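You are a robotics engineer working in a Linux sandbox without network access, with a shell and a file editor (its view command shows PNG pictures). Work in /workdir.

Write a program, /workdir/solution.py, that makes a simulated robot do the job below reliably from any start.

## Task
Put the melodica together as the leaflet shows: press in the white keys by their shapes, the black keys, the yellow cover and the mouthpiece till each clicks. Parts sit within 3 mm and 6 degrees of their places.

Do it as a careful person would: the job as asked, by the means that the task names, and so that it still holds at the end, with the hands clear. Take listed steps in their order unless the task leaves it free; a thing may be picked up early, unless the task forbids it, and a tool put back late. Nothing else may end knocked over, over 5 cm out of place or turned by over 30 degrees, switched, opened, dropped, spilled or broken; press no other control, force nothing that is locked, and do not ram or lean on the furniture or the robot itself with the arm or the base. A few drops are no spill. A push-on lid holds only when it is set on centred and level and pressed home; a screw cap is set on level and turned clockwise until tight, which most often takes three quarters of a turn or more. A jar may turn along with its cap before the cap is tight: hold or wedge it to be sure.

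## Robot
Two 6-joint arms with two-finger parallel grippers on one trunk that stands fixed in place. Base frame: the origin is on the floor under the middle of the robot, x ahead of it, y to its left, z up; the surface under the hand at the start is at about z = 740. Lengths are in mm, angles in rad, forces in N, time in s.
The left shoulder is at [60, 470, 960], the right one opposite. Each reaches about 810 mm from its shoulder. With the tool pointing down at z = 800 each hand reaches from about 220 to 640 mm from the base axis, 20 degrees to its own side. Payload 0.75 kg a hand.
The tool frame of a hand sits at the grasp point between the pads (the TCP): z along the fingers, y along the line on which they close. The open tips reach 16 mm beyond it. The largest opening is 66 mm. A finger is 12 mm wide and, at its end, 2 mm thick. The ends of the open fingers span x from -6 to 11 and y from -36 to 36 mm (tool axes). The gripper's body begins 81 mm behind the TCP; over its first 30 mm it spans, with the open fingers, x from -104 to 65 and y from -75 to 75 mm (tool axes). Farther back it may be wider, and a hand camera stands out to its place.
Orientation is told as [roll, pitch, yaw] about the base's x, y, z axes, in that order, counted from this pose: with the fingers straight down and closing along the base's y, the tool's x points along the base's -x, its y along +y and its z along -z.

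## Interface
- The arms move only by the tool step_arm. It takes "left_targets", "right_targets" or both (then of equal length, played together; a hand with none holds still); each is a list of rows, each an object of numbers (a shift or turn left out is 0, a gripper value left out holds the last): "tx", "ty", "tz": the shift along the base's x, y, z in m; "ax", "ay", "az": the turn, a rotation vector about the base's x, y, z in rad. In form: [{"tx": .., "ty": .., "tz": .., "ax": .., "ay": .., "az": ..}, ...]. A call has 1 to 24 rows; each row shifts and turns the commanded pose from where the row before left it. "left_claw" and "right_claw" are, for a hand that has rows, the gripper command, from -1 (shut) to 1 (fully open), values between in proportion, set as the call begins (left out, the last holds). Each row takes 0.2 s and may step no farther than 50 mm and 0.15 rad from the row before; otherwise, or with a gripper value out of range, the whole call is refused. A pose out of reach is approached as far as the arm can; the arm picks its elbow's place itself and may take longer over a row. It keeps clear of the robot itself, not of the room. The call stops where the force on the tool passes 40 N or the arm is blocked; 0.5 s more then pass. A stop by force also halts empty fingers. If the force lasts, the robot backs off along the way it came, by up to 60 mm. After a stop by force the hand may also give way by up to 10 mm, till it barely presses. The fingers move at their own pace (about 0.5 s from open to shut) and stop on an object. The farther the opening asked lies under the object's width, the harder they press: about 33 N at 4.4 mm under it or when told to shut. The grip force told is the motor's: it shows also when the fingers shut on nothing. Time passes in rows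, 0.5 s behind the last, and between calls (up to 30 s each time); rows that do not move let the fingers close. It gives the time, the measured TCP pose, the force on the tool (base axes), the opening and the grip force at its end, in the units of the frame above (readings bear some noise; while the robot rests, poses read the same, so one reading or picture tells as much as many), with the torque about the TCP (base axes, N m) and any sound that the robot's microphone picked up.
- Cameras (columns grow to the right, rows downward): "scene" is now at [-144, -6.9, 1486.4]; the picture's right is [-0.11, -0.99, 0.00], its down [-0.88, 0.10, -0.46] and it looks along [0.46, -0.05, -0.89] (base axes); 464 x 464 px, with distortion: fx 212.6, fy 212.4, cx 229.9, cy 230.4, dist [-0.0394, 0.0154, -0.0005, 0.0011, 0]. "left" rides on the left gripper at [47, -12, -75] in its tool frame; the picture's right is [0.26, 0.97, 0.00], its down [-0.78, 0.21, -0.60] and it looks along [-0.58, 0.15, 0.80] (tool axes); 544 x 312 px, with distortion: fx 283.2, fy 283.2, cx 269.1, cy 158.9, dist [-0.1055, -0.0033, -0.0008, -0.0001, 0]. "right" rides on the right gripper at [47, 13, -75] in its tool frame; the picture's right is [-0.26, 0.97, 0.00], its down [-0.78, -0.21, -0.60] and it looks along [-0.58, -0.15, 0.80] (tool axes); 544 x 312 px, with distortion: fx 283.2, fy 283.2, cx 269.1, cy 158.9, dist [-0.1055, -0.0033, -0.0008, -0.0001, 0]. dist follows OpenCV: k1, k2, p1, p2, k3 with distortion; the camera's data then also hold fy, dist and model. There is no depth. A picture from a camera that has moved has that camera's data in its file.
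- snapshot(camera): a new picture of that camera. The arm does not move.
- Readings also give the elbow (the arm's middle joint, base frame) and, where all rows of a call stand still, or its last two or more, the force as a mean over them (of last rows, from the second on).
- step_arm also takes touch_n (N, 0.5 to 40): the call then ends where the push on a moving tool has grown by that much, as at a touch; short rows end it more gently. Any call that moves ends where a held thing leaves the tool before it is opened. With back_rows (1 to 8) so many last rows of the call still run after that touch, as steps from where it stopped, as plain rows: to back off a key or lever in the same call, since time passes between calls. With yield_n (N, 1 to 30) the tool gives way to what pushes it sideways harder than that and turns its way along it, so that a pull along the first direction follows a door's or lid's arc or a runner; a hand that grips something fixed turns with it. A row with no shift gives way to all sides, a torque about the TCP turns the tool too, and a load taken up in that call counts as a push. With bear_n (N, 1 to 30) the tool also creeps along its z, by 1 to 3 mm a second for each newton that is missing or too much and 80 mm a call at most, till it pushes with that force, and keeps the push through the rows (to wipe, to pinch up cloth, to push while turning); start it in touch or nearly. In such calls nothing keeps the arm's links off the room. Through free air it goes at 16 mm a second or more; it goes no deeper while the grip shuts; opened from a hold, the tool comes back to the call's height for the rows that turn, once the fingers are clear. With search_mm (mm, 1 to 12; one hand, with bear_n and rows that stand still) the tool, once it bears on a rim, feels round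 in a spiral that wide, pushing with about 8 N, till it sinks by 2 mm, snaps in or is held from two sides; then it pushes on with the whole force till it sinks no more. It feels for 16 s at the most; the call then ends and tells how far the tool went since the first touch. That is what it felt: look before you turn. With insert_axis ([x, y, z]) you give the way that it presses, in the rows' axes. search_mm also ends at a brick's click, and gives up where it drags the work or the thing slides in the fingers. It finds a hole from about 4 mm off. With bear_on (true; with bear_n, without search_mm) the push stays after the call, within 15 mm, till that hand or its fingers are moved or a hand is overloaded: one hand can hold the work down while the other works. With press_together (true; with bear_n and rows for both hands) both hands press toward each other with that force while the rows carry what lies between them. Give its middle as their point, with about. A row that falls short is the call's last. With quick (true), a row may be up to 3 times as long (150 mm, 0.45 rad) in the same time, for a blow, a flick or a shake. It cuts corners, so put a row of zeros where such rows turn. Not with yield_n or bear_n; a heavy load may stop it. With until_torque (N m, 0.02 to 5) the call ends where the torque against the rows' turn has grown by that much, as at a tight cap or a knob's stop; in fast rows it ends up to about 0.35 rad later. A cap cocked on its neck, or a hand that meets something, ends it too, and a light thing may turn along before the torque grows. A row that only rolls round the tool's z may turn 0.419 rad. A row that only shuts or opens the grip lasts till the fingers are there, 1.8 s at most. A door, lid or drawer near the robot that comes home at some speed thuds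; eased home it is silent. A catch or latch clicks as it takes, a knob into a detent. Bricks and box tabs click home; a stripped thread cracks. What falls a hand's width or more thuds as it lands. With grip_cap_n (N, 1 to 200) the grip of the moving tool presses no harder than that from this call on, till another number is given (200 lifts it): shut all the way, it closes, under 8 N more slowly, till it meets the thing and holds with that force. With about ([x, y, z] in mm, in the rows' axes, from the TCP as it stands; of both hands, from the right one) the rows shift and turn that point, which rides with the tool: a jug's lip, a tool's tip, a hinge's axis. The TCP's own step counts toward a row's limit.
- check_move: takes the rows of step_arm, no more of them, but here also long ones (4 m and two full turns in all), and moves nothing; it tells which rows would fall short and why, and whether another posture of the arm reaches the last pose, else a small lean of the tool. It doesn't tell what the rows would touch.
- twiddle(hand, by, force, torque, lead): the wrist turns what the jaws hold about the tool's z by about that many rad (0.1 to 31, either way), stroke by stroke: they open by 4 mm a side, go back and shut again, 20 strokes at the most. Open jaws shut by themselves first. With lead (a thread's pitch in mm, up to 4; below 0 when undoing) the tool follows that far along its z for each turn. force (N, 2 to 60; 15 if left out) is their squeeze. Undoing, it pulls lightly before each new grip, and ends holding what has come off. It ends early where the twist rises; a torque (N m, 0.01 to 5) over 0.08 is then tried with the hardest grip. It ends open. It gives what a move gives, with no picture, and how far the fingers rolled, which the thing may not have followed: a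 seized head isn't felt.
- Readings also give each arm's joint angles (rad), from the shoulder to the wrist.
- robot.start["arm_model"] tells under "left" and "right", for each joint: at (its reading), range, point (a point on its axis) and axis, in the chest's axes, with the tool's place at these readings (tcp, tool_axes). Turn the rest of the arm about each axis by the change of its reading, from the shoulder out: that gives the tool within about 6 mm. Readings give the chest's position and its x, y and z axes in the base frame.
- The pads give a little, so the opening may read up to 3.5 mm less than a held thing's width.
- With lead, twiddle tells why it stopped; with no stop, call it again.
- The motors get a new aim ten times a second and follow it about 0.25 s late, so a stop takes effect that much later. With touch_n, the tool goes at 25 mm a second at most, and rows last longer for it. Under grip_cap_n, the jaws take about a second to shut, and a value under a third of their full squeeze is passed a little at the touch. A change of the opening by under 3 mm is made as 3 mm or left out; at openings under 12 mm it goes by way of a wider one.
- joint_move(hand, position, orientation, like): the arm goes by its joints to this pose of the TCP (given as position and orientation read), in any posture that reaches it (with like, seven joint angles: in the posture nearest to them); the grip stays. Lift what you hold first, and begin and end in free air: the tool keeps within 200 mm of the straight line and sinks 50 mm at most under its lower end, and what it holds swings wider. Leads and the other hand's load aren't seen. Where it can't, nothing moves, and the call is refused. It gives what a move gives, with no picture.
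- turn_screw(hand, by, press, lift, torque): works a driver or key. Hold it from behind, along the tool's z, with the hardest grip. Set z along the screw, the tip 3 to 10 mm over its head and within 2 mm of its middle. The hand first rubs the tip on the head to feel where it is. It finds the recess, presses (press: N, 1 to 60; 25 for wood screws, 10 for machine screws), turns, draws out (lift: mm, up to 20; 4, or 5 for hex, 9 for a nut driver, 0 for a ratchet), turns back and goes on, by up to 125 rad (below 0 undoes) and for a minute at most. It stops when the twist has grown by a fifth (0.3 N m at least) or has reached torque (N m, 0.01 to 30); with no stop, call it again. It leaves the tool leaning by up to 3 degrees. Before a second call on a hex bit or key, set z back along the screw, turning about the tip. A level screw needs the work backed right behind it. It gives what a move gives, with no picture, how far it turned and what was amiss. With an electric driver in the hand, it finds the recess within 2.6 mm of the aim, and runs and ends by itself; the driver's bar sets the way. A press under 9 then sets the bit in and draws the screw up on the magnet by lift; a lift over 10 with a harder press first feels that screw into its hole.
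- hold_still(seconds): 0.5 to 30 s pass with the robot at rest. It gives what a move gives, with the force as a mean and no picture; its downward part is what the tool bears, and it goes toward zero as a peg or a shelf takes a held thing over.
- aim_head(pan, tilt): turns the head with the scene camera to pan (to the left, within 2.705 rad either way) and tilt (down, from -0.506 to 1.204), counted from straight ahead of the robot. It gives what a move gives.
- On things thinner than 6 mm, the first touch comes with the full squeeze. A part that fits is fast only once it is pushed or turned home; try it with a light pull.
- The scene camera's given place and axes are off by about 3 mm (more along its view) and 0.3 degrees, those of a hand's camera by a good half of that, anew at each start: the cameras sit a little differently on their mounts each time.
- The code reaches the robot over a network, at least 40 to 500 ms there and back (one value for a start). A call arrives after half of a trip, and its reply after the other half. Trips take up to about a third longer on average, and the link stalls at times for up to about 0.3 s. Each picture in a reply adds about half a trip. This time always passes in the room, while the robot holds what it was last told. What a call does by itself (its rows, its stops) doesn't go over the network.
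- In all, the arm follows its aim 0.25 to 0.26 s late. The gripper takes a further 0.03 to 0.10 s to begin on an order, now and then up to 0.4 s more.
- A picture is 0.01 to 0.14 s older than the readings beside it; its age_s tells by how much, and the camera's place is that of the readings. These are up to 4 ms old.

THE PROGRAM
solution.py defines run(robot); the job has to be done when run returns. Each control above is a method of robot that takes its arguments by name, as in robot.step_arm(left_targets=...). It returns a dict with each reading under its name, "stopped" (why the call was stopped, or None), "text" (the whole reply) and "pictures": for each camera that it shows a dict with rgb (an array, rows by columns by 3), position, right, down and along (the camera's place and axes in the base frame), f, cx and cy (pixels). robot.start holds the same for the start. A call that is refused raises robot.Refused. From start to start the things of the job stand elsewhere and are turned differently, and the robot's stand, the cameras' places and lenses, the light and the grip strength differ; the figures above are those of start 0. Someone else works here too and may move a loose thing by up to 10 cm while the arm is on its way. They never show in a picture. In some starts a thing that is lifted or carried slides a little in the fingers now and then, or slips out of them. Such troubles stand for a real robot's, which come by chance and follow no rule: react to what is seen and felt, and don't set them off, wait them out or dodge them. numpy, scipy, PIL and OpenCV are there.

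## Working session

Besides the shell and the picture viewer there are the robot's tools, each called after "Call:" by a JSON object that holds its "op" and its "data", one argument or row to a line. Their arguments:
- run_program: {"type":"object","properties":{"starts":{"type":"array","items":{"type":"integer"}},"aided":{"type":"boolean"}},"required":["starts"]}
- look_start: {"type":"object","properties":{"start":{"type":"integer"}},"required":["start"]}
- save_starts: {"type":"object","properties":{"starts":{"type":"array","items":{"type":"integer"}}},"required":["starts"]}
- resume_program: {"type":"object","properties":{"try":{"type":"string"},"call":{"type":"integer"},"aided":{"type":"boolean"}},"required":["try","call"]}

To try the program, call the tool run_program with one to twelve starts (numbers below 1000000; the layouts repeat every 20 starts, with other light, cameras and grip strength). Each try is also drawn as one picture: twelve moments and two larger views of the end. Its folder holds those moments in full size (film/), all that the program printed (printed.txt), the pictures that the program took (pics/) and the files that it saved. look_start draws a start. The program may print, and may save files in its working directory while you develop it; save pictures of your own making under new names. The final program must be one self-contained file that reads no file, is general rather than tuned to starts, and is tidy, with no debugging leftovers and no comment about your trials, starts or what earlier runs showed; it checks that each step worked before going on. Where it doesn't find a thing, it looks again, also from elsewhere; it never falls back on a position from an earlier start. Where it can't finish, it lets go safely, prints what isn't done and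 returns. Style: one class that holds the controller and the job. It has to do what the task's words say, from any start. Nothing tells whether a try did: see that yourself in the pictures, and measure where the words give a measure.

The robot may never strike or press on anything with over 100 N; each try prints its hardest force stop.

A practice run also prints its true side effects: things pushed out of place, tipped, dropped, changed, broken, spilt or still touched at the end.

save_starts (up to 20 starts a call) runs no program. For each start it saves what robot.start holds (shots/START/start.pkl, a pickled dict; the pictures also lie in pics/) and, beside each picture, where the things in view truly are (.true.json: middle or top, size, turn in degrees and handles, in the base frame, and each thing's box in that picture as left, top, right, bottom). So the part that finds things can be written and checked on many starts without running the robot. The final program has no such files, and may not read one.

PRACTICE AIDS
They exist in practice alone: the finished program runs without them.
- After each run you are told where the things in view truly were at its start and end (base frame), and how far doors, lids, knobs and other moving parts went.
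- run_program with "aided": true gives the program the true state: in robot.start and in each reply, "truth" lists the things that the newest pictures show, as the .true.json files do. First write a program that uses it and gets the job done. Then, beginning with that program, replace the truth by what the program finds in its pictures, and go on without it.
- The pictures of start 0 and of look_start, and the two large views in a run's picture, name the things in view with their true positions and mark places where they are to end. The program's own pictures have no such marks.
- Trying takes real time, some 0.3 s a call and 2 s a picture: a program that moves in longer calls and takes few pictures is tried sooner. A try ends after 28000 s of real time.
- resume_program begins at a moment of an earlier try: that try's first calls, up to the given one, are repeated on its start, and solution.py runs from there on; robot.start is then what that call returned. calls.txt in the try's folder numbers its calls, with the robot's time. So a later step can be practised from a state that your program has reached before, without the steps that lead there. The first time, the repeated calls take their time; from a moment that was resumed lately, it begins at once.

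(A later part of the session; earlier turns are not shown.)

```bash
cd /workdir && cat src/p8_handling.py && sed -n 80,110p src/p5_controller.py
```

```text
    # ------------------------------------------------------------ handling parts

    def above(self, hand, tool):
        """The tool pose, raised till the hand and its load are over all the low things."""
        gap = self.arm_room(hand, self.joints_for(hand, tool), self.clutter(), 10)[0]
        return shifted(tool, (10 - gap) * UP)

    def rise(self, hand):
        """Lift a hand clear; a part that brings the body along is fast in it, and is set back and let go."""
        start, held = self.tool(hand), self.arms[hand].held
        goal = self.above(hand, start)
        if apart(goal, start)[0] < 3:
            return
        if held and self.on_body(Record(kind=held.kind, pose=start @ held.pose)):
            self.straight(hand, shifted(start, 22 * UP), 6, free=False)
            fit = fit_edges([self.look(hand)], self.work(), self.body, reaches=(14, 9, 5, 3),
                            screens=self.load_solids(hand, self.tool(hand)), **self.body_prior(4, 2))
            self.note("lifted", fit.share, fit.count)
            if fit.count > 60 and fit.share < 0.42:
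                self.body_astray = True
                self.doubts.append(start[:3, 3])
                self.straight(hand, start, 4, free=False)
                self.let_go(hand, held.width + 6)
                raise Setback("the part is fast in the body")
        self.straight(hand, self.above(hand, self.tool(hand)), free=False)

    def settle(self, hand, goal, within=1.2):
        """Go straight to a pose, and again while the readings put the tool beside it."""
        gap = np.inf
        for _ in range(4):
            stopped = not self.straight(hand, goal)
            before, gap = gap, apart(self.tool(hand), goal)[0]
            if stopped or gap > max(4.5, 0.8 * before):
                self.forget_command(hand)
                raise Setback("the %s hand was stopped" % hand)
            if gap < within:
                break

    def let_go(self, hand, opening):
        """Open the fingers and draw them back."""
        self.arms[hand].held = None
        self.grip(hand, opening, 3)
        self.straight(hand, self.tool(hand) @ pose(-WITHDRAWAL * UP), 9, free=False)
        self.rise(hand)

    def take(self, hand, part, hold, solids, prior=None, gently=False):
        """Close a hand on a part, steering by its own camera. Without a prior, the part is known to lie still."""
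        views, expected = [], part.pose
        if prior is None:
            prior = seen_from(stiffness((2, 2, 0.3), (1, 1, 4)), inverse(expected) @ pose(centre_of(part)))
        screens = [one for one in solids if outside(one, carry(expected, SHAPES[part.kind].corners)).min() < 25]
        self.grip(hand, hold.opening + 14, 1)
        self.travel(hand, self.above(hand, expected @ hold.pose @ STAND_OFF))
        try:
            for back, within in ((24, 3), (0, 1.2)):
                views.append(self.look(hand))
                fit = fit_part(views, part.kind, part.pose, prior, screens,
                               [shifted(expected, shift) for shift in ring((0, 0, 0), 2, 5, 6)])
                self.note("take", hand, fit.share, fit.count, fit.lead, twist(inverse(expected @ hold.pose) @ fit.pose @ hold.pose) * U, pic=(views[-1:], [(SHAPES[part.kind], fit.pose)]))
                if fit.count > 15 and fit.share < 0.48:
                    raise Setback("the part is not where it was")
                if fit.count > 15:
                    part.pose = fit.pose
                if back and any(part is other for other in self.parts):
                    self.track_racks(views, centre_of(part))
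                    tips = hand_points(hand, round(hold.opening), True)[0]
                    if room(part.pose @ hold.pose, tips, self.rack_solids(), 1)[0] < -1.2:
                        raise Setback("a rack is in the way")
                self.grip(hand, hold.opening, 1)
                self.settle(hand, part.pose @ hold.pose @ pose(-back * UP), within)
            error = inverse(part.pose @ hold.pose) @ self.tool(hand)
            self.grip(hand, 0, 9 if gently else 4, GENTLE_GRIP if gently else FULL_GRIP)
            width = self.opening(hand) + PAD_GIVE
            self.note("grip", twist(error) * U, width, hold.width)
            if abs(width - hold.width) > 3.5 and not gently or width < 4:
                raise Setback("the fingers missed the part")
        except Setback:
            self.let_go(hand, hold.opening)
            raise
        self.arms[hand].held = Record(kind=part.kind, width=width, pose=inverse(hold.pose @ squared(error)))

    def pick_up(self, hand, part, hold, gently=False):
        """Take a part from where it lies and lift it clear."""
        try:
            self.take(hand, part, hold, self.obstacles(part)[1:], gently=gently)
        except Setback:
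            part.failures += 1
            self.doubts.append(centre_of(part))
            raise
        self.forget([part])
        self.rise(hand)

    def forget(self, parts):
        self.parts = [part for part in self.parts if all(part is not other for other in parts)]

    def bring_out(self, kind):
        """Draw a part that cannot be held properly where it lies nearer, or lay it or its neighbour on a free spot."""
        wanted, options = self.wanted(kind), []
        for part, hand in itertools.product(self.parts, HANDS):
            gap = min((norm(centre_of(part) - centre_of(other)) for other in wanted), default=np.inf)
            for plan, action in ((self.awkward_picks, self.move_aside), (self.rakes, self.rake))[:2 * (gap < 70)]:
                ways = plan(hand, part)
                ways.cost += 25 * (gap > 0) + self.doubt_costs(part, ways)
                options += [(action, hand, part, way) for way in each(varied(ways, 1))]
        if not options:
            self.forget(wanted)
            raise Setback("no %s is within reach" % NAMES[kind])
        action, hand, part, way = min(options, key=lambda option: option[3].cost)
        self.note("nudge", action.__name__, part.kind, hand, centre_of(part), [o[3].cost for o in options], carry(way.pose, TIP), way.pose[:3, 1], way.pose[:3, 2])
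        action(hand, part, way)

    def move_aside(self, hand, part, hold):
        self.pick_up(hand, part, hold, gently=True)
        self.put_down(hand)

    def rake(self, hand, part, stroke):
        """Draw the fingertips along the table; where they ride on the part, the arm's give presses them on it."""
        part.failures += 1
        self.doubts.append(centre_of(part) + stroke.pull / 2)
        self.grip(hand, stroke.opening, 1)
        self.travel(hand, self.above(hand, stroke.pose))
        self.settle(hand, shifted(stroke.pose, 20 * UP), 2)
        self.settle(hand, shifted(stroke.pose, 3 * UP))
        for share in (0.03, 1):
            self.straight(hand, shifted(stroke.pose, share * stroke.pull - stroke.raised * UP), 6, free=False)
        self.straight(hand, shifted(self.tool(hand), 20 * UP), 6, free=False)
        self.rise(hand)

    def hold_of(self, hand):
        """The hold that a hand has, as a record of one."""
        held = self.arms[hand].held
        return Record(pose=inverse(held.pose)[None], width=np.array([held.width]), cost=np.zeros(1))

    def track_held(self, hand, views, screens=()):
        """Measure anew how a part sits between a hand's fingers; tells whether that was plain to see."""
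        held, tip = self.arms[hand].held, self.tool(hand) @ pose(TIP)
        prior = seen_from(stiffness((2, 0.15, 1), (0.4, 3, 0.4)), inverse(held.pose) @ pose(TIP))
        starts = [tip @ pose((x, 0, z), (0, turn, 0)) @ pose(-TIP) @ held.pose for turn, (x, z)
                  in itertools.product((0, 0.15, -0.15, 0.3, -0.3, 0.5, -0.5), ((0, 0), (0, 4), (4, 2), (-4, 2)))]
        fit = fit_part(views, held.kind, starts[0], prior, screens, starts[1:])
        self.note("held", hand, fit.share, fit.count, fit.lead, twist(inverse(tip) @ fit.pose @ inverse(held.pose) @ pose(TIP)) * U, pic=(views, [(SHAPES[held.kind], fit.pose), (self.work(), self.body)]))
        if fit.share > 0.45:
            held.pose = inverse(self.tool(hand)) @ fit.pose
        return fit.share > 0.45 and fit.lead > 3

    def check_shape(self, hand, views):
        """Lay a held white key aside if its tail turns out to be cut in another way."""
        held = self.arms[hand].held
        shares = {kind: fit_edges(views, shaded(kind), self.tool(hand) @ held.pose, stiffness(0.5, 0.3), (3, 2),
                                  self.ground()[1:]).share for kind in TAIL}
        self.note("shape", held.kind, list(shares.values()))
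        if max(shares.values()) > shares[held.kind] + 0.06:
            self.rise(hand)
            self.put_down(hand)
            raise Setback("the key has another shape")

    def grip_higher(self, hand):
        """Shift the fingers up a part that stands on its pegs, too near to let it topple."""
        held, before = self.arms[hand].held, self.tool(hand)
        self.grip(hand, held.width + 3, 3)
        self.straight(hand, shifted(before, 3 * UP), 3, free=False)
        self.grip(hand, 0, 4)
        self.note("regrip", twist(inverse(before) @ self.tool(hand)) * U, self.opening(hand))
        held.pose = inverse(squared(inverse(before) @ self.tool(hand))) @ held.pose

    def hand_over(self, giver, hold):
        """Pass the part to the other hand, which takes it by this hold."""
        taker, held, offers = OTHER[giver], self.arms[giver].held, self.offers(giver)
        relative = held.pose @ hold.pose
        cost = self.meeting_costs(giver, offers, relative) + 0.1 * (
            self.meeting_costs(giver, offers, relative @ STAND_OFF) + strain(self.joints_for(giver, offers.pose @ STAND_OFF)))
        for tool in offers.pose[np.argsort(cost)[:np.isfinite(cost).sum()]]:
            q = self.joints_for(taker, tool @ relative @ [np.eye(4), STAND_OFF])
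            forearm = self.arm_obstacles(giver, self.joints_for(giver, tool))[:1]
            if (self.arm_room(taker, q, self.fixtures + forearm).min() > 15
                    and self.arm_room(giver, self.joints_for(giver, tool), self.fixtures + self.clutter())[0] > 12):
                break
        else:
            raise Setback("the hands cannot meet")
        self.travel(giver, tool)
        self.track_held(giver, [self.look(giver)])
        if np.isinf(self.passing_costs(giver, some(self.hold_of(giver), 0), some(hold, None), np.inf)[0]):
            raise Setback("the part has shifted in the fingers")
        hold.opening = hold.width + 12
        self.take(taker, Record(kind=held.kind, pose=self.tool(giver) @ held.pose), hold, [],
                  seen_from(stiffness((2, 1, 1.5), (0.7, 3, 0.7)), inverse(held.pose) @ pose(TIP)))
        self.let_go(giver, held.width + 10)
        self.track_held(taker, [self.look(taker)])

    def put_down(self, hand):
        """Lay what a hand holds on a free spot of the table, in easy reach and away from the edges."""
        held, count = self.arms[hand].held, 12000
        tools = self.downward(count, 1.1)
        points = carry(held.pose, SHAPES[held.kind].points[::4])
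        tools[:, :2, 3] = self.dice.uniform((260, -30), (600, 580), (count, 2)) * [1, SIDE[hand]]
        tools[:, 2, 3] = self.table + 1.5 - spread_out(tools, points)[..., 2].min(1)
        solids = self.obstacles()
        inland = (self.mat.half - np.abs(spread_out(inverse(self.mat.pose) @ tools, points)[..., :2])).min((1, 2))
        cost = (self.stance_costs(hand, tools, held.width + 12, solids) + np.ptp(spread_out(tools, points)[..., 2], axis=1) / 5
                + barrier(room(tools, points, solids[1:], 50) - 3, 15) + barrier(inland - 65, 15)
                + np.maximum(norm(tools[:, :2, 3] - SHOULDER[hand][:2], axis=1) - 470, 0) / 25)
        if np.isinf(cost.min()):
            raise Setback("there is no room to put the part down")
        goal = tools[cost.argmin()]
        self.travel(hand, self.above(hand, goal))
        self.straight(hand, goal, 8, free=False)
        self.doubts.append(goal[:3, 3])
        self.let_go(hand, held.width + 12)

    def holder(self):
        return next((hand for hand in HANDS if self.arms[hand].held), None)

    def clear_doubts(self, kind):
        """Look again wherever parts may have moved, and for those that are missing."""
        if self.doubts or not self.wanted(kind):
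            self.forget([part for part in self.parts if self.on_body(part)])
            while self.doubts:
                self.look_about(self.doubts.pop())
            if max(map(self.missing, SHAPES)) > 0:
                self.search_body()
            stale = self.attempts[len(self.seated)] % 4 == 0 and not any(map(self.on_body, self.parts))
            if stale or not self.wanted(kind):
                self.take_stock()

    def fetch(self, kind, seat):
        """Get a part into a hand that can set it into the seat."""
        if not self.holder():
            choice = self.choose_pick(kind, seat)
            for _ in range(2):
                if not choice:
                    self.bring_out(kind)
                    self.clear_doubts(kind)
                    choice = self.choose_pick(kind, seat)
            if not choice:
                raise Setback("no %s can be held properly" % NAMES[kind])
            part, hand, chain = choice
            self.note("PICK", kind, hand, centre_of(part), part.pose[2, :3], chain.cost, *[(carry(h.pose, TIP), h.pose[:3, 2]) for h in chain.holds])
            self.pick_up(hand, part, chain.holds[0])
            self.track_held(hand, [self.look(hand)])
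        for _ in range(4):
            hand = self.holder()
            chain = self.chain_onward(hand, kind, seat)
            self.note("CHAIN", hand, chain.cost, *[(carry(h.pose, TIP), h.pose[:3, 2]) for h in chain.holds])
            if len(chain.holds) == 1:
                return hand
            if not chain.holds:
                break
            self.hand_over(hand, chain.holds[1])
        self.put_down(self.holder())
        raise Setback("the part could not be set from that hold")
        self.arms = {}
        for hand in HANDS:
            picture = robot.start["pictures"][hand]
            tool = self.read_tool(hand)
            mount = inverse(tool) @ camera_pose(picture)
            q = backward(hand, tool)
            self.arms[hand] = Record(
                q=q, way=np.zeros(6), errors=np.zeros(len(ERROR_SPREAD)),
                command=forward(hand, q + drive_terms(q, np.zeros(6)) @ DRIVE_MEAN[6:])[0],
                drive=DRIVE_MEAN.copy(), drive_cover=np.diag(DRIVE_SPREAD ** 2),
                told_mount=mount, mount=mount, lens=lens_of(picture), size=picture["rgb"].shape, gain=np.ones(3),
                held=None, grip_force=FULL_GRIP, offers=None)
        self.clicks, self.attempts = 0, collections.Counter()
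        self.body = self.home = self.mat = self.standing = None
        self.leaflet_solids = []
        self.body_astray, self.doubts = False, []
        self.racks, self.parts, self.seated, self.stands = [], [], [], {}
        self.fixtures = list(TRUNK)
        self.dice = np.random.default_rng(0)

    # ------------------------------------------------------------ readings

    def read_tool(self, hand):
        return tool_pose(self.reading[hand + "_position"], self.reading[hand + "_orientation"])

    def tool(self, hand):
        return true_tool(hand, self.arms[hand].errors, self.arms[hand].q)

    def joints_for(self, hand, tool):
        return motor_angles(hand, self.arms[hand].errors, tool)
```

```bash
cd /workdir && cat src/p7_planning.py && cat g12.py
```

```text
    # ------------------------------------------------------------ planning

    def obstacles(self, but=None):
        """All that is on and round the table, as solids; what lies loose on the body is always taken off first."""
        return (self.ground() + self.fixtures + sum(self.stands.values(), [])
                + [one for part in self.parts if part is not but and not self.on_body(part) for one in solids_of(part)])

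    def stance_costs(self, hand, tools, openings, solids):
        """What it costs a hand to work at each of the tool poses; infinite where it cannot."""
        cost = np.full(len(tools), np.inf)
        index = np.flatnonzero(tools[:, 2, 2] < -0.2)
        cost[index] = strain(self.joints_for(hand, tools[index])) + 0.1 * sum(
            strain(self.joints_for(hand, away)) for away in (tools[index] @ STAND_OFF, shifted(tools[index], 55 * UP)))
        cost = crowding(hand, tools, openings, solids, cost)
        index = np.flatnonzero(np.isfinite(cost))
        cost[index] += barrier(self.arm_room(hand, self.joints_for(hand, tools[index]), self.fixtures, 20, 20) - 4, 3)
        return cost

    def picks(self, hand, part):
        """The holds by which a hand can take a part where it lies."""
        holds, solids = grasps_of(part.kind), self.obstacles(part)
        wide, narrow = (self.stance_costs(hand, part.pose @ holds.pose, holds.width + more, solids) for more in (12, 6))
        return charged(holds, np.minimum(wide, narrow + 2), opening=holds.width + np.where(wide < narrow + 2, 12, 6))

    def awkward_picks(self, hand, part):
        """Skewed holds by which a hand can at least lift a part where it lies: random ones, and others near the best.

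        A poor hold counts for more far out, where a part that is squeezed away would be lost.
        """
        solids, groups = self.obstacles(part), []
        stake = max(norm((centre_of(part) - SHOULDER[hand])[:2]) - 640, 0) / 25
        tips = shifted(self.downward(30000, 1.35), centre_of(part) + 8 * UP)
        cost = self.stance_costs(hand, tips @ pose(-TIP), 30, solids[:1] + self.fixtures)
        if np.isinf(cost.min()):
            return some(grasps_of(part.kind), [])
        odds = np.exp(-cost / 4)
        tips = self.dice.choice(tips, 7000, p=odds / odds.sum())
        tips[:, :3, 3] = carry(part.pose, self.dice.choice(skin(SHAPES[part.kind].solids, 1.7), len(tips)))
        for scale in (1, 1, 0.5, 0.5, 0):
            holds = together([pinches(part.kind, inverse(part.pose) @ chunk) for chunk in np.array_split(tips, 30)])
            stance = self.stance_costs(hand, part.pose @ holds.pose, holds.opening, solids)
            groups.append(charged(holds, stake * holds.cost + stance))
            best = varied(together(groups), 15)
            if not len(best.cost):
                break
            steps = self.dice.normal(0, scale * np.array([2, 0, 2, 0.08, 0.08, 0.12]), (80, 6))
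            tips = (part.pose @ best.pose[:, None] @ pose(TIP) @ [untwist(step) for step in steps]).reshape(-1, 4, 4)
        return best

    def rakes(self, hand, part):
        """Strokes that draw a far part toward an arm: the fingertips' pose behind it or else on it, and the pull."""
        centre, points = centre_of(part), carry(part.pose, SHAPES[part.kind].points[::3])
        outward = (centre - SHOULDER[hand]) * [1, 1, 0]
        opening = round(np.clip(np.ptp(points @ np.cross(UP, unit(outward))) / 2 - 10, 0, 50))
        turn, lean, spin, behind, length = np.array(list(itertools.product(
            np.linspace(-0.6, 0.6, 7), np.linspace(0, 1.2, 9), (-1, 1), range(-4, 60, 4), (35, 70, 105)))).T
        heading = np.arctan2(outward[1], outward[0]) + turn
        away, tips = np.c_[np.cos(heading), np.sin(heading), 0 * heading], hand_points(hand, opening, True)[0]
        tools = shifted(leaning(heading + np.pi / 2, lean, spin * np.pi / 2), centre + away * behind[:, None]) @ pose(-TIP)
        tools[:, 2, 3] += self.table + 1 - spread_out(tools, tips)[..., 2].min(1)
        raised = np.zeros(len(tools))
        for _ in range(12):
            raised += 1.5 * (room(shifted(tools, np.outer(raised, UP)), tips, solids_of(part)[:2], 1) < 0)
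        tools, pulls = shifted(tools, np.outer(raised, UP)), -away * length[:, None]
        others = self.obstacles(part)[1:]
        cost = self.stance_costs(hand, tools, opening, others) + np.abs(behind - 10) / 10 + raised + 4 * turn ** 2 + 400 / length
        cost[(norm(outward) < 620) | (behind < 8) & (raised < 8)] = np.inf
        for share in (0.25, 0.5, 0.75, 1):
            cost = crowding(hand, shifted(tools, share * pulls), opening, others, cost)
            free = np.flatnonzero(np.isfinite(cost))
            cost[free] += barrier(room([pose(share * pull) for pull in pulls[free]], points, others, 20), 5) / 4
        return charged(Record(pose=tools, pull=pulls, raised=raised, opening=np.full(len(tools), opening), cost=0), cost)

    def setting_costs(self, hand, kind, seat, holds, out=STARTED):
        """For each way round and each hold, what it costs a hand to bring a part into its seat with that in view."""
        tools = (SYMMETRY[kind][:, None] @ holds.pose).reshape(-1, 4, 4)
        widths, solids = np.tile(holds.width, len(SYMMETRY[kind])), self.obstacles()
        cost = self.stance_costs(hand, self.body @ shifted(seat, -out * INWARD[kind]) @ tools, widths + 5, solids)
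        cost += 10 * (tools[:, :3, 0] @ INWARD[kind] > 0) * (kind == "mouthpiece")
        cost += 3 * (np.abs(spread_out(tools, [TIP])[..., 0] - NARROWS).min(1) < 7) * (kind == "cover")
        home = crowding(hand, self.body @ seat @ tools, widths + 2, solids, cost)
        return np.minimum(home, cost + 2).reshape(len(SYMMETRY[kind]), -1)

    def offers(self, hand):
        """Easy tool poses, with their costs, at which a hand can hold a part out to the other one."""
        arm = self.arms[hand]
        if arm.offers is None:
            tools = np.tile(np.eye(4), (20000, 1, 1))
            tools[:, :3, :3] = Rotation.random(len(tools), self.dice).as_matrix()
            tools[:, :3, 3] = self.dice.uniform((270, -40, self.table + 75), (380, 40, self.table + 170), (len(tools), 3))
            tools = tools[(tools[:, 2, 2] < 0.1) & (tools[:, 1, 2] * SIDE[hand] < 0.3)]
            cost = strain(self.joints_for(hand, tools)) + (tools[:, 2, 3] - self.table - 75) / 60 + (tools[:, 0, 3] - 270) / 150
            tools, cost = tools[cost < 4], cost[cost < 4]
            free = self.arm_room(hand, self.joints_for(hand, tools), self.fixtures + self.clutter()) > 22
            arm.offers = Record(pose=tools[free], cost=cost[free])
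        return arm.offers

    def meeting_costs(self, giver, offers, relative):
        """For each offer, the cost of both hands' postures when the taker's tool is so placed to the giver's."""
        tools = offers.pose @ relative
        low = spread_out(tools, OUTLINE)[..., 2].min(1) - self.table
        return offers.cost + strain(self.joints_for(OTHER[giver], tools)) + barrier(low - 60, 5)

    def passing_costs(self, giver, hold, others, limit):
        """The costs of the other holds, with that of passing a part on to them from this hold added."""
        relatives = inverse(hold.pose) @ others.pose
        solids = hand_solids(giver, round(hold.width + 10)) + finger_blades(round(hold.width))
        cost = others.cost + hold.cost + HANDOVER_COST
        cost[(cost > limit) | (norm(spread_out(relatives, [-95 * UP])[:, 0] + 95 * UP, axis=1) < 90)] = np.inf
        cost = crowding(OTHER[giver], relatives, others.width + 12, solids, cost, 3)
        for back, more in ((0, 0), (25, 12)):
            cost[np.isinf(crowding(OTHER[giver], relatives @ pose(-back * UP), others.width + more, solids, cost, 2))] = np.inf
        for back in (WITHDRAWAL / 2, WITHDRAWAL):
            cost = np.minimum(crowding(OTHER[giver], pose(back * UP) @ relatives, others.width, solids, cost, 1), cost + 15)
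        for i in np.flatnonzero(np.isfinite(cost)):
            cost[i] += self.meeting_costs(giver, some(self.offers(giver), np.s_[:500]), relatives[i]).min()
        return cost

    def best_chain(self, hand, kind, seat, holds, endings, limit=np.inf, breadth=1):
        """The cheapest row of holds, hand after hand, from one of these to one that sets the part in."""
        best = Record(cost=limit, holds=[])
        if not len(holds.cost):
            return best
        direct = holds.cost + self.setting_costs(hand, kind, seat, holds).min(0)
        if direct.min() < best.cost:
            best = Record(cost=direct.min(), holds=[some(holds, direct.argmin())])
        chains = [[hold] for hold in each(varied(holds, 24 * breadth))]
        for giver in (hand, OTHER[hand]):
            for chain in chains:
                cost = self.passing_costs(giver, chain[-1], endings[OTHER[giver]], best.cost)
                if cost.min(initial=np.inf) < best.cost:
                    best = Record(cost=cost.min(), holds=chain + [some(endings[OTHER[giver]], cost.argmin())])
            if giver == hand:
                spare = best.cost - HANDOVER_COST - endings[hand].cost.min(initial=1e3) - 2
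                chains = self.relays(giver, kind, chains[:5], min(spare, 100))
        return best

    def relays(self, giver, kind, chains, limit):
        """The chains, carried on by holds in which the other hand only passes the part back."""
        longer = []
        for chain in chains:
            if chain[-1].cost + HANDOVER_COST < limit:
                holds = varied(grasps_of(kind), 250)
                holds = charged(holds, self.passing_costs(giver, chain[-1], holds, limit) - holds.cost)
                longer += [chain + [hold] for hold in each(varied(holds, 40 // len(chains)))]
        return longer

    def endings(self, kind, seat, breadth):
        """For each hand, good holds from which it can set a part into its seat."""
        holds, count = grasps_of(kind), 30 * breadth * len(SYMMETRY[kind][:5])
        return {hand: varied(charged(holds, self.setting_costs(hand, kind, seat, holds).min(0)), count) for hand in HANDS}

    def doubt_costs(self, part, holds):
        """A part that was poorly seen, is one too many or has been missed costs more, and is tried in other ways."""
        surplus = sum(other.kind == part.kind and other.merit < part.merit for other in self.parts) < -self.missing(part.kind)
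        return (60 * max(0.7 - part.share, 0) + 15 * surplus + 4 * part.failures
                + 3 * min(part.failures, 1) * self.dice.random(len(holds.cost)))

    def wanted(self, kind):
        """The parts of which one is to be taken next."""
        return [part for part in self.parts if self.on_body(part)] or [part for part in self.parts if part.kind == kind]

    def choose_pick(self, kind, seat):
        """The part, hand and hold with which a seat is filled most easily; the search is widened if none is easy."""
        options = [(part, hand, self.picks(hand, part)) for part in self.wanted(kind) if part.kind == kind for hand in HANDS]
        for part, _, holds in options:
            holds.cost += self.doubt_costs(part, holds)
        options.sort(key=lambda option: option[2].cost.min(initial=np.inf))
        choice, limit = None, 100.0
        for breadth in (1, 4):
            endings = self.endings(kind, seat, breadth)
            for part, hand, holds in options:
                chain = self.best_chain(hand, kind, seat, holds, endings, limit, breadth)
                if chain.holds:
                    choice, limit = (part, hand, chain), chain.cost
            if limit < EASY:
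                break
        return choice

    def chain_onward(self, hand, kind, seat):
        """The best row of holds from the one that a hand has."""
        for breadth in (1, 8):
            chain = self.best_chain(hand, kind, seat, self.hold_of(hand), self.endings(kind, seat, breadth))
            if chain.cost < EASY:
                break
        return chain
from mk import *
s=at('059_start604',17)
print(CENTRES['cover'],s.table)
for n in (1019,1045,1072):
    k,p=loadd('059_start604',n)['items'][0]; part=Record(kind=k,pose=p); s.parts=[q for q in s.parts if q.kind!=k]+[part]
    H=grasps_of(k); T=p@H.pose; h='right'; sol=s.obstacles(part)
    up=T[:,2,2]<-.2; st=np.isfinite(strain(s.joints_for(h,T)))
    g=room(T,hand_points(h,38,True)[0],sol[:1],5); w=H.width>30
    print(n,fmt(p[:3,2]),'low',carry(p,SHAPES[k].corners)[:,2].min()-s.table,'n',w.sum(),(w&up).sum(),'reach',(w&up&st).sum(),'tips',(w&up&(g>0)).sum(),g[w&up].max(),'both',(w&up&st&(g>0)).sum(),'crowd',np.isfinite(crowding(h,T,38,sol,np.where(w&up&st,0,np.inf))).sum(),'picks',len(s.picks(h,part).cost))
    i=np.flatnonzero(w&up&(g>-1)); print(sorted({(round(float(carry(H.pose[j],TIP)[2]),1),round(abs(float(H.pose[j,0,2])),2),round(float(g[j]),1)) for j in i if abs(carry(H.pose[j],TIP)[0])<1}))
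```

```bash
cd /workdir && cat mk.py g9.py && grep -n "def barrier" -A5 src/*.py && grep -n "def room" -A22 src/*.py && grep -n "find_parts" src/*.py *.py | head -30
```

```text
import os
os.environ['OMP_NUM_THREADS']=os.environ['OPENBLAS_NUM_THREADS']='1'
from exp4 import *
import dev
dev.fit_part=lambda views,kind,start,*a,**k: Record(pose=start,share=.9,count=100,lead=9)
dev.fit_edges=lambda views,shape,start,*a,**k: Record(pose=start,share=.9,count=100)
def rest(kind,p,table):
    """nearest stable pose on the table"""
    P=np.vstack([o.corners for o in SHAPES[kind].solids]); H=ConvexHull(P); c=CENTRES[kind]; d=-p[2,:3].copy()
    for _ in range(3000):
        j=((P-c)@d).argmax(); v=P[j]-c; d=unit(d-2e-3*unit(v-d*(v@d)))
    n=H.equations[(H.equations[:,:3]@d).argmax(),:3]; R=Rotation.align_vectors([-UP],[p[:3,:3]@n])[0].as_matrix()@p[:3,:3]
    q=pose(carry(p,c)-R@c,R); q[2,3]+=table-carry(q,P)[:,2].min(); return q
class K(X):
    def note(s,*a,**k):
        if a[0] in('PICK','CHAIN','SETBACK','nudge'): s.log.append(fmt(a) if s.verbose else fmt(a[:2] if a[0]!='PICK' else (a[0],a[2],len(a)-6,a[5])))
    def mark(s): pass
    def follow(s,paths,*a,**k):
        for h,p in paths.items(): s.arms[h].q=p[-1]
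        return True
    def grip(s,h,o,*a): s.reading[h+'_width']=max(o,s.w)
    def look(s,h): return None
    def track_held(s,*a): return True
    def track_racks(s,*a): pass
    def take(s,h,part,hold,*a,**k):
        s.w=hold.width-1; X.take(s,h,part,hold,*a,**k); s.w=0
    def let_go(s,h,o):
        held=s.arms[h].held
        if held and not s.arms[OTHER[h]].held: s.lying=Record(kind=held.kind,pose=rest(held.kind,s.tool(h)@held.pose,s.table),share=.9,merit=.5,failures=0); s.log.append(fmt(('down',centre_of(s.lying),s.lying.pose[2,2])))
        X.let_go(s,h,o)
    def rake(s,h,part,stroke): X.rake(s,h,part,stroke); s.lying.pose=shifted(s.lying.pose,stroke.pull*.8)
    def clear_doubts(s,kind):
        if s.doubts or not s.wanted(kind):
            s.doubts=[]; s.parts=[p for p in s.parts if p.kind!=kind]+[s.lying]
            for h in HANDS: s.grip(h,66); s.park(h)
    def slide_body(s,p): pass
    def insert(s,hand,seat):
        held=s.arms[hand].held; kind=held.kind
        seat = seat @ SYMMETRY[kind][s.setting_costs(hand, kind, seat, s.hold_of(hand)).argmin()]
        goal=lambda out:s.body @ shifted(seat, -out * INWARD[kind]) @ inverse(held.pose)
        s.hover=hover=s.above(hand,goal(MOUTH[kind]+8)); s.travel(hand,hover)
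        s.post_watch(OTHER[hand],kind,goal(MOUTH[kind]+5)@held.pose,s.joints_for(hand,np.array([hover,goal(0)])))
    def drive_home(s,*a): pass
    def drive(s,h,c):
        if c is None and s.keep: pickle.dump(dict(vars(s),robot=None),open(s.keep,'wb')); s.keep=None
        X.drive(s,h,c)
    def route(s,h,goal,*a,**k): s.last=(h,goal); return X.route(s,h,goal,*a,**k)
def at(run,k):
    n=[int(l.split()[0][1:]) for l in open(f'/workdir/runs/{run}/trace.txt') if f' MARK {k} ' in l][0]
    s=K.__new__(K); vars(s).update(pickle.load(open(f'/workdir/runs/{run}/st/{n}.pkl','rb'))); s.reading=dict(left_width=66,right_width=66,stopped=None)
    s.robot=Record(Refused=ZeroDivisionError); s.log=[]; s.w=0; s.verbose=False; s.keep=None; s.attempts=collections.Counter(); s.standing=None
    for a in s.arms.values(): a.size=(312,544,3); a.held=None
    return s
from mk import *
from multiprocessing import Pool
runs=[r[5:] for r in sorted(glob.glob('runs/05[25]*')+glob.glob('runs/04[79]*')) if r[-3:] not in('508','615')]
def job(a):
    k,i=a; cv2.setNumThreads(1); rng=np.random.default_rng(i+1000*k); run=runs[rng.integers(len(runs))]
    s=at(run,k); kind,seat=JOB[k]; s.parts=[p for p in s.parts if p.kind!=kind]; s.mark_out(s.mat)
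    while True:
        p=rest(kind,flat_pose(*rng.uniform((230,-480),(580,480)),0,rng.uniform(-3.14,3.14))@pose(turn=rng.uniform(-3.14,3.14)*np.eye(3)[LENGTHWISE[kind]]),s.table)
        if room(p,SHAPES[kind].points,s.obstacles()[1:],5)[0]>1 and (np.abs(carry(inverse(s.mat.pose)@p,SHAPES[kind].points)[:,:2])<s.mat.half).all(): break
    s.lying=Record(kind=kind,pose=p,share=.9,merit=.5,failures=0); s.keep=f'v/noway{k}_{i}.pkl'; t=time.process_time()
    r=s.persist(4,s.mount,kind,seat)
    if not r and not any('SETBACK' in l for l in s.log): return '.' if not any('nudge' in l for l in s.log) else 'n'
    return f"\n{k} {i} {run[-3:]} {fmt(p[:2,3])} z{p[2,2]:.1f} cpu{time.process_time()-t:.0f} {'FAIL' if r else 'ok'} "+' '.join(l for l in s.log if 'CHAIN' not in l)[:330]+'\n'
if __name__=='__main__':
  with Pool(2) as P:
    for r in P.imap(job,eval(sys.argv[1])): print(r,end='',flush=True)
src/p4g_grasps.py:116:def barrier(margin, scale):
src/p4g_grasps.py-117-    """A cost that rises as a margin is used up, and is infinite beyond it."""
src/p4g_grasps.py-118-    return np.where(margin > 0, 8 * np.exp(-np.maximum(margin, 0) / scale), np.inf)
src/p4g_grasps.py-119-
src/p4g_grasps.py-120-
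src/p4g_grasps.py-121-def strain(q):
src/p1_geometry.py:260:def room(poses, points, solids, most):
src/p1_geometry.py-261-    """For each pose of a set of points, how near they come to the solids, up to most mm."""
src/p1_geometry.py-262-    poses = np.asarray(poses, np.float32).reshape(-1, 4, 4)
src/p1_geometry.py-263-    result = np.full(len(poses), float(most))
src/p1_geometry.py-264-    points = np.c_[points, np.ones(len(points))].astype(np.float32)
src/p1_geometry.py-265-    for chunk in np.array_split(np.arange(len(poses)), len(poses) * len(points) // 100000 + 1):
src/p1_geometry.py-266-        if not len(chunk):
src/p1_geometry.py-267-            continue
src/p1_geometry.py-268-        cloud = np.array([(poses[chunk, axis] @ points.T).ravel() for axis in range(3)])
src/p1_geometry.py-269-        gaps = np.full(cloud.shape[1], most, np.float32)
src/p1_geometry.py-270-        first, last = cloud.min(1), cloud.max(1)
src/p1_geometry.py-271-        for one in solids:
src/p1_geometry.py-272-            low, high = one.corners.min(0) - most, one.corners.max(0) + most
src/p1_geometry.py-273-            if (low < last).all() and (high > first).all():
src/p1_geometry.py-274-                near = np.flatnonzero((cloud[2] > float(low[2])) & (cloud[2] < float(high[2])))
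src/p1_geometry.py-275-                for axis in (0, 1):
src/p1_geometry.py-276-                    near = near[(cloud[axis, near] > low[axis]) & (cloud[axis, near] < high[axis])]
src/p1_geometry.py-277-                gaps[near] = np.minimum(gaps[near], (one.planes[:, :3] @ cloud[:, near] + one.planes[:, 3:]).max(0))
src/p1_geometry.py-278-        result[chunk] = gaps.reshape(len(chunk), -1).min(1)
src/p1_geometry.py-279-    return result
src/p1_geometry.py-280-
src/p1_geometry.py-281-
src/p1_geometry.py-282-def hidden(points, eye, solids, grow=-0.05):
src/p4_finding.py:258:def find_parts(views, cells, shares, solids, sought=SHAPES, least=0.72):
src/p6_survey.py:83:        self.parts = find_parts(views, cells, shares, self.ground())
src/p6_survey.py:102:        found = find_parts(views, *self.materials_over(views, point, 170), self.ground())
src/p6_survey.py:145:        found = find_parts(views, cells, shares, self.ground(), [kind for kind in SHAPES if self.missing(kind) > 0], 0.55)
d8.py:6:    fp=dev.find_parts
d8.py:9:    dev.find_parts=spy; s.search_body(); dev.find_parts=fp; print('   %.0fs'%(time.time()-t),[(p.kind,fmt(p.pose[2,:3])) for p in s.parts[n:]])
e8.py:7:    log=[]; G=find_parts.__globals__; bf,cs=G['best_fit'],G['cover_on_stand']
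e8.py:12:    P=find_parts(V,cells,shares,s.ground(),['cover']); G['best_fit'],G['cover_on_stand']=bf,cs
solution.py:1108:def find_parts(views, cells, shares, solids, sought=SHAPES, least=0.72):
solution.py:1849:        self.parts = find_parts(views, cells, shares, self.ground())
solution.py:1868:        found = find_parts(views, *self.materials_over(views, point, 170), self.ground())
solution.py:1908:        found = find_parts(views, cells, shares, self.ground(), [kind for kind in SHAPES if self.missing(kind) > 0], 0.55)
```

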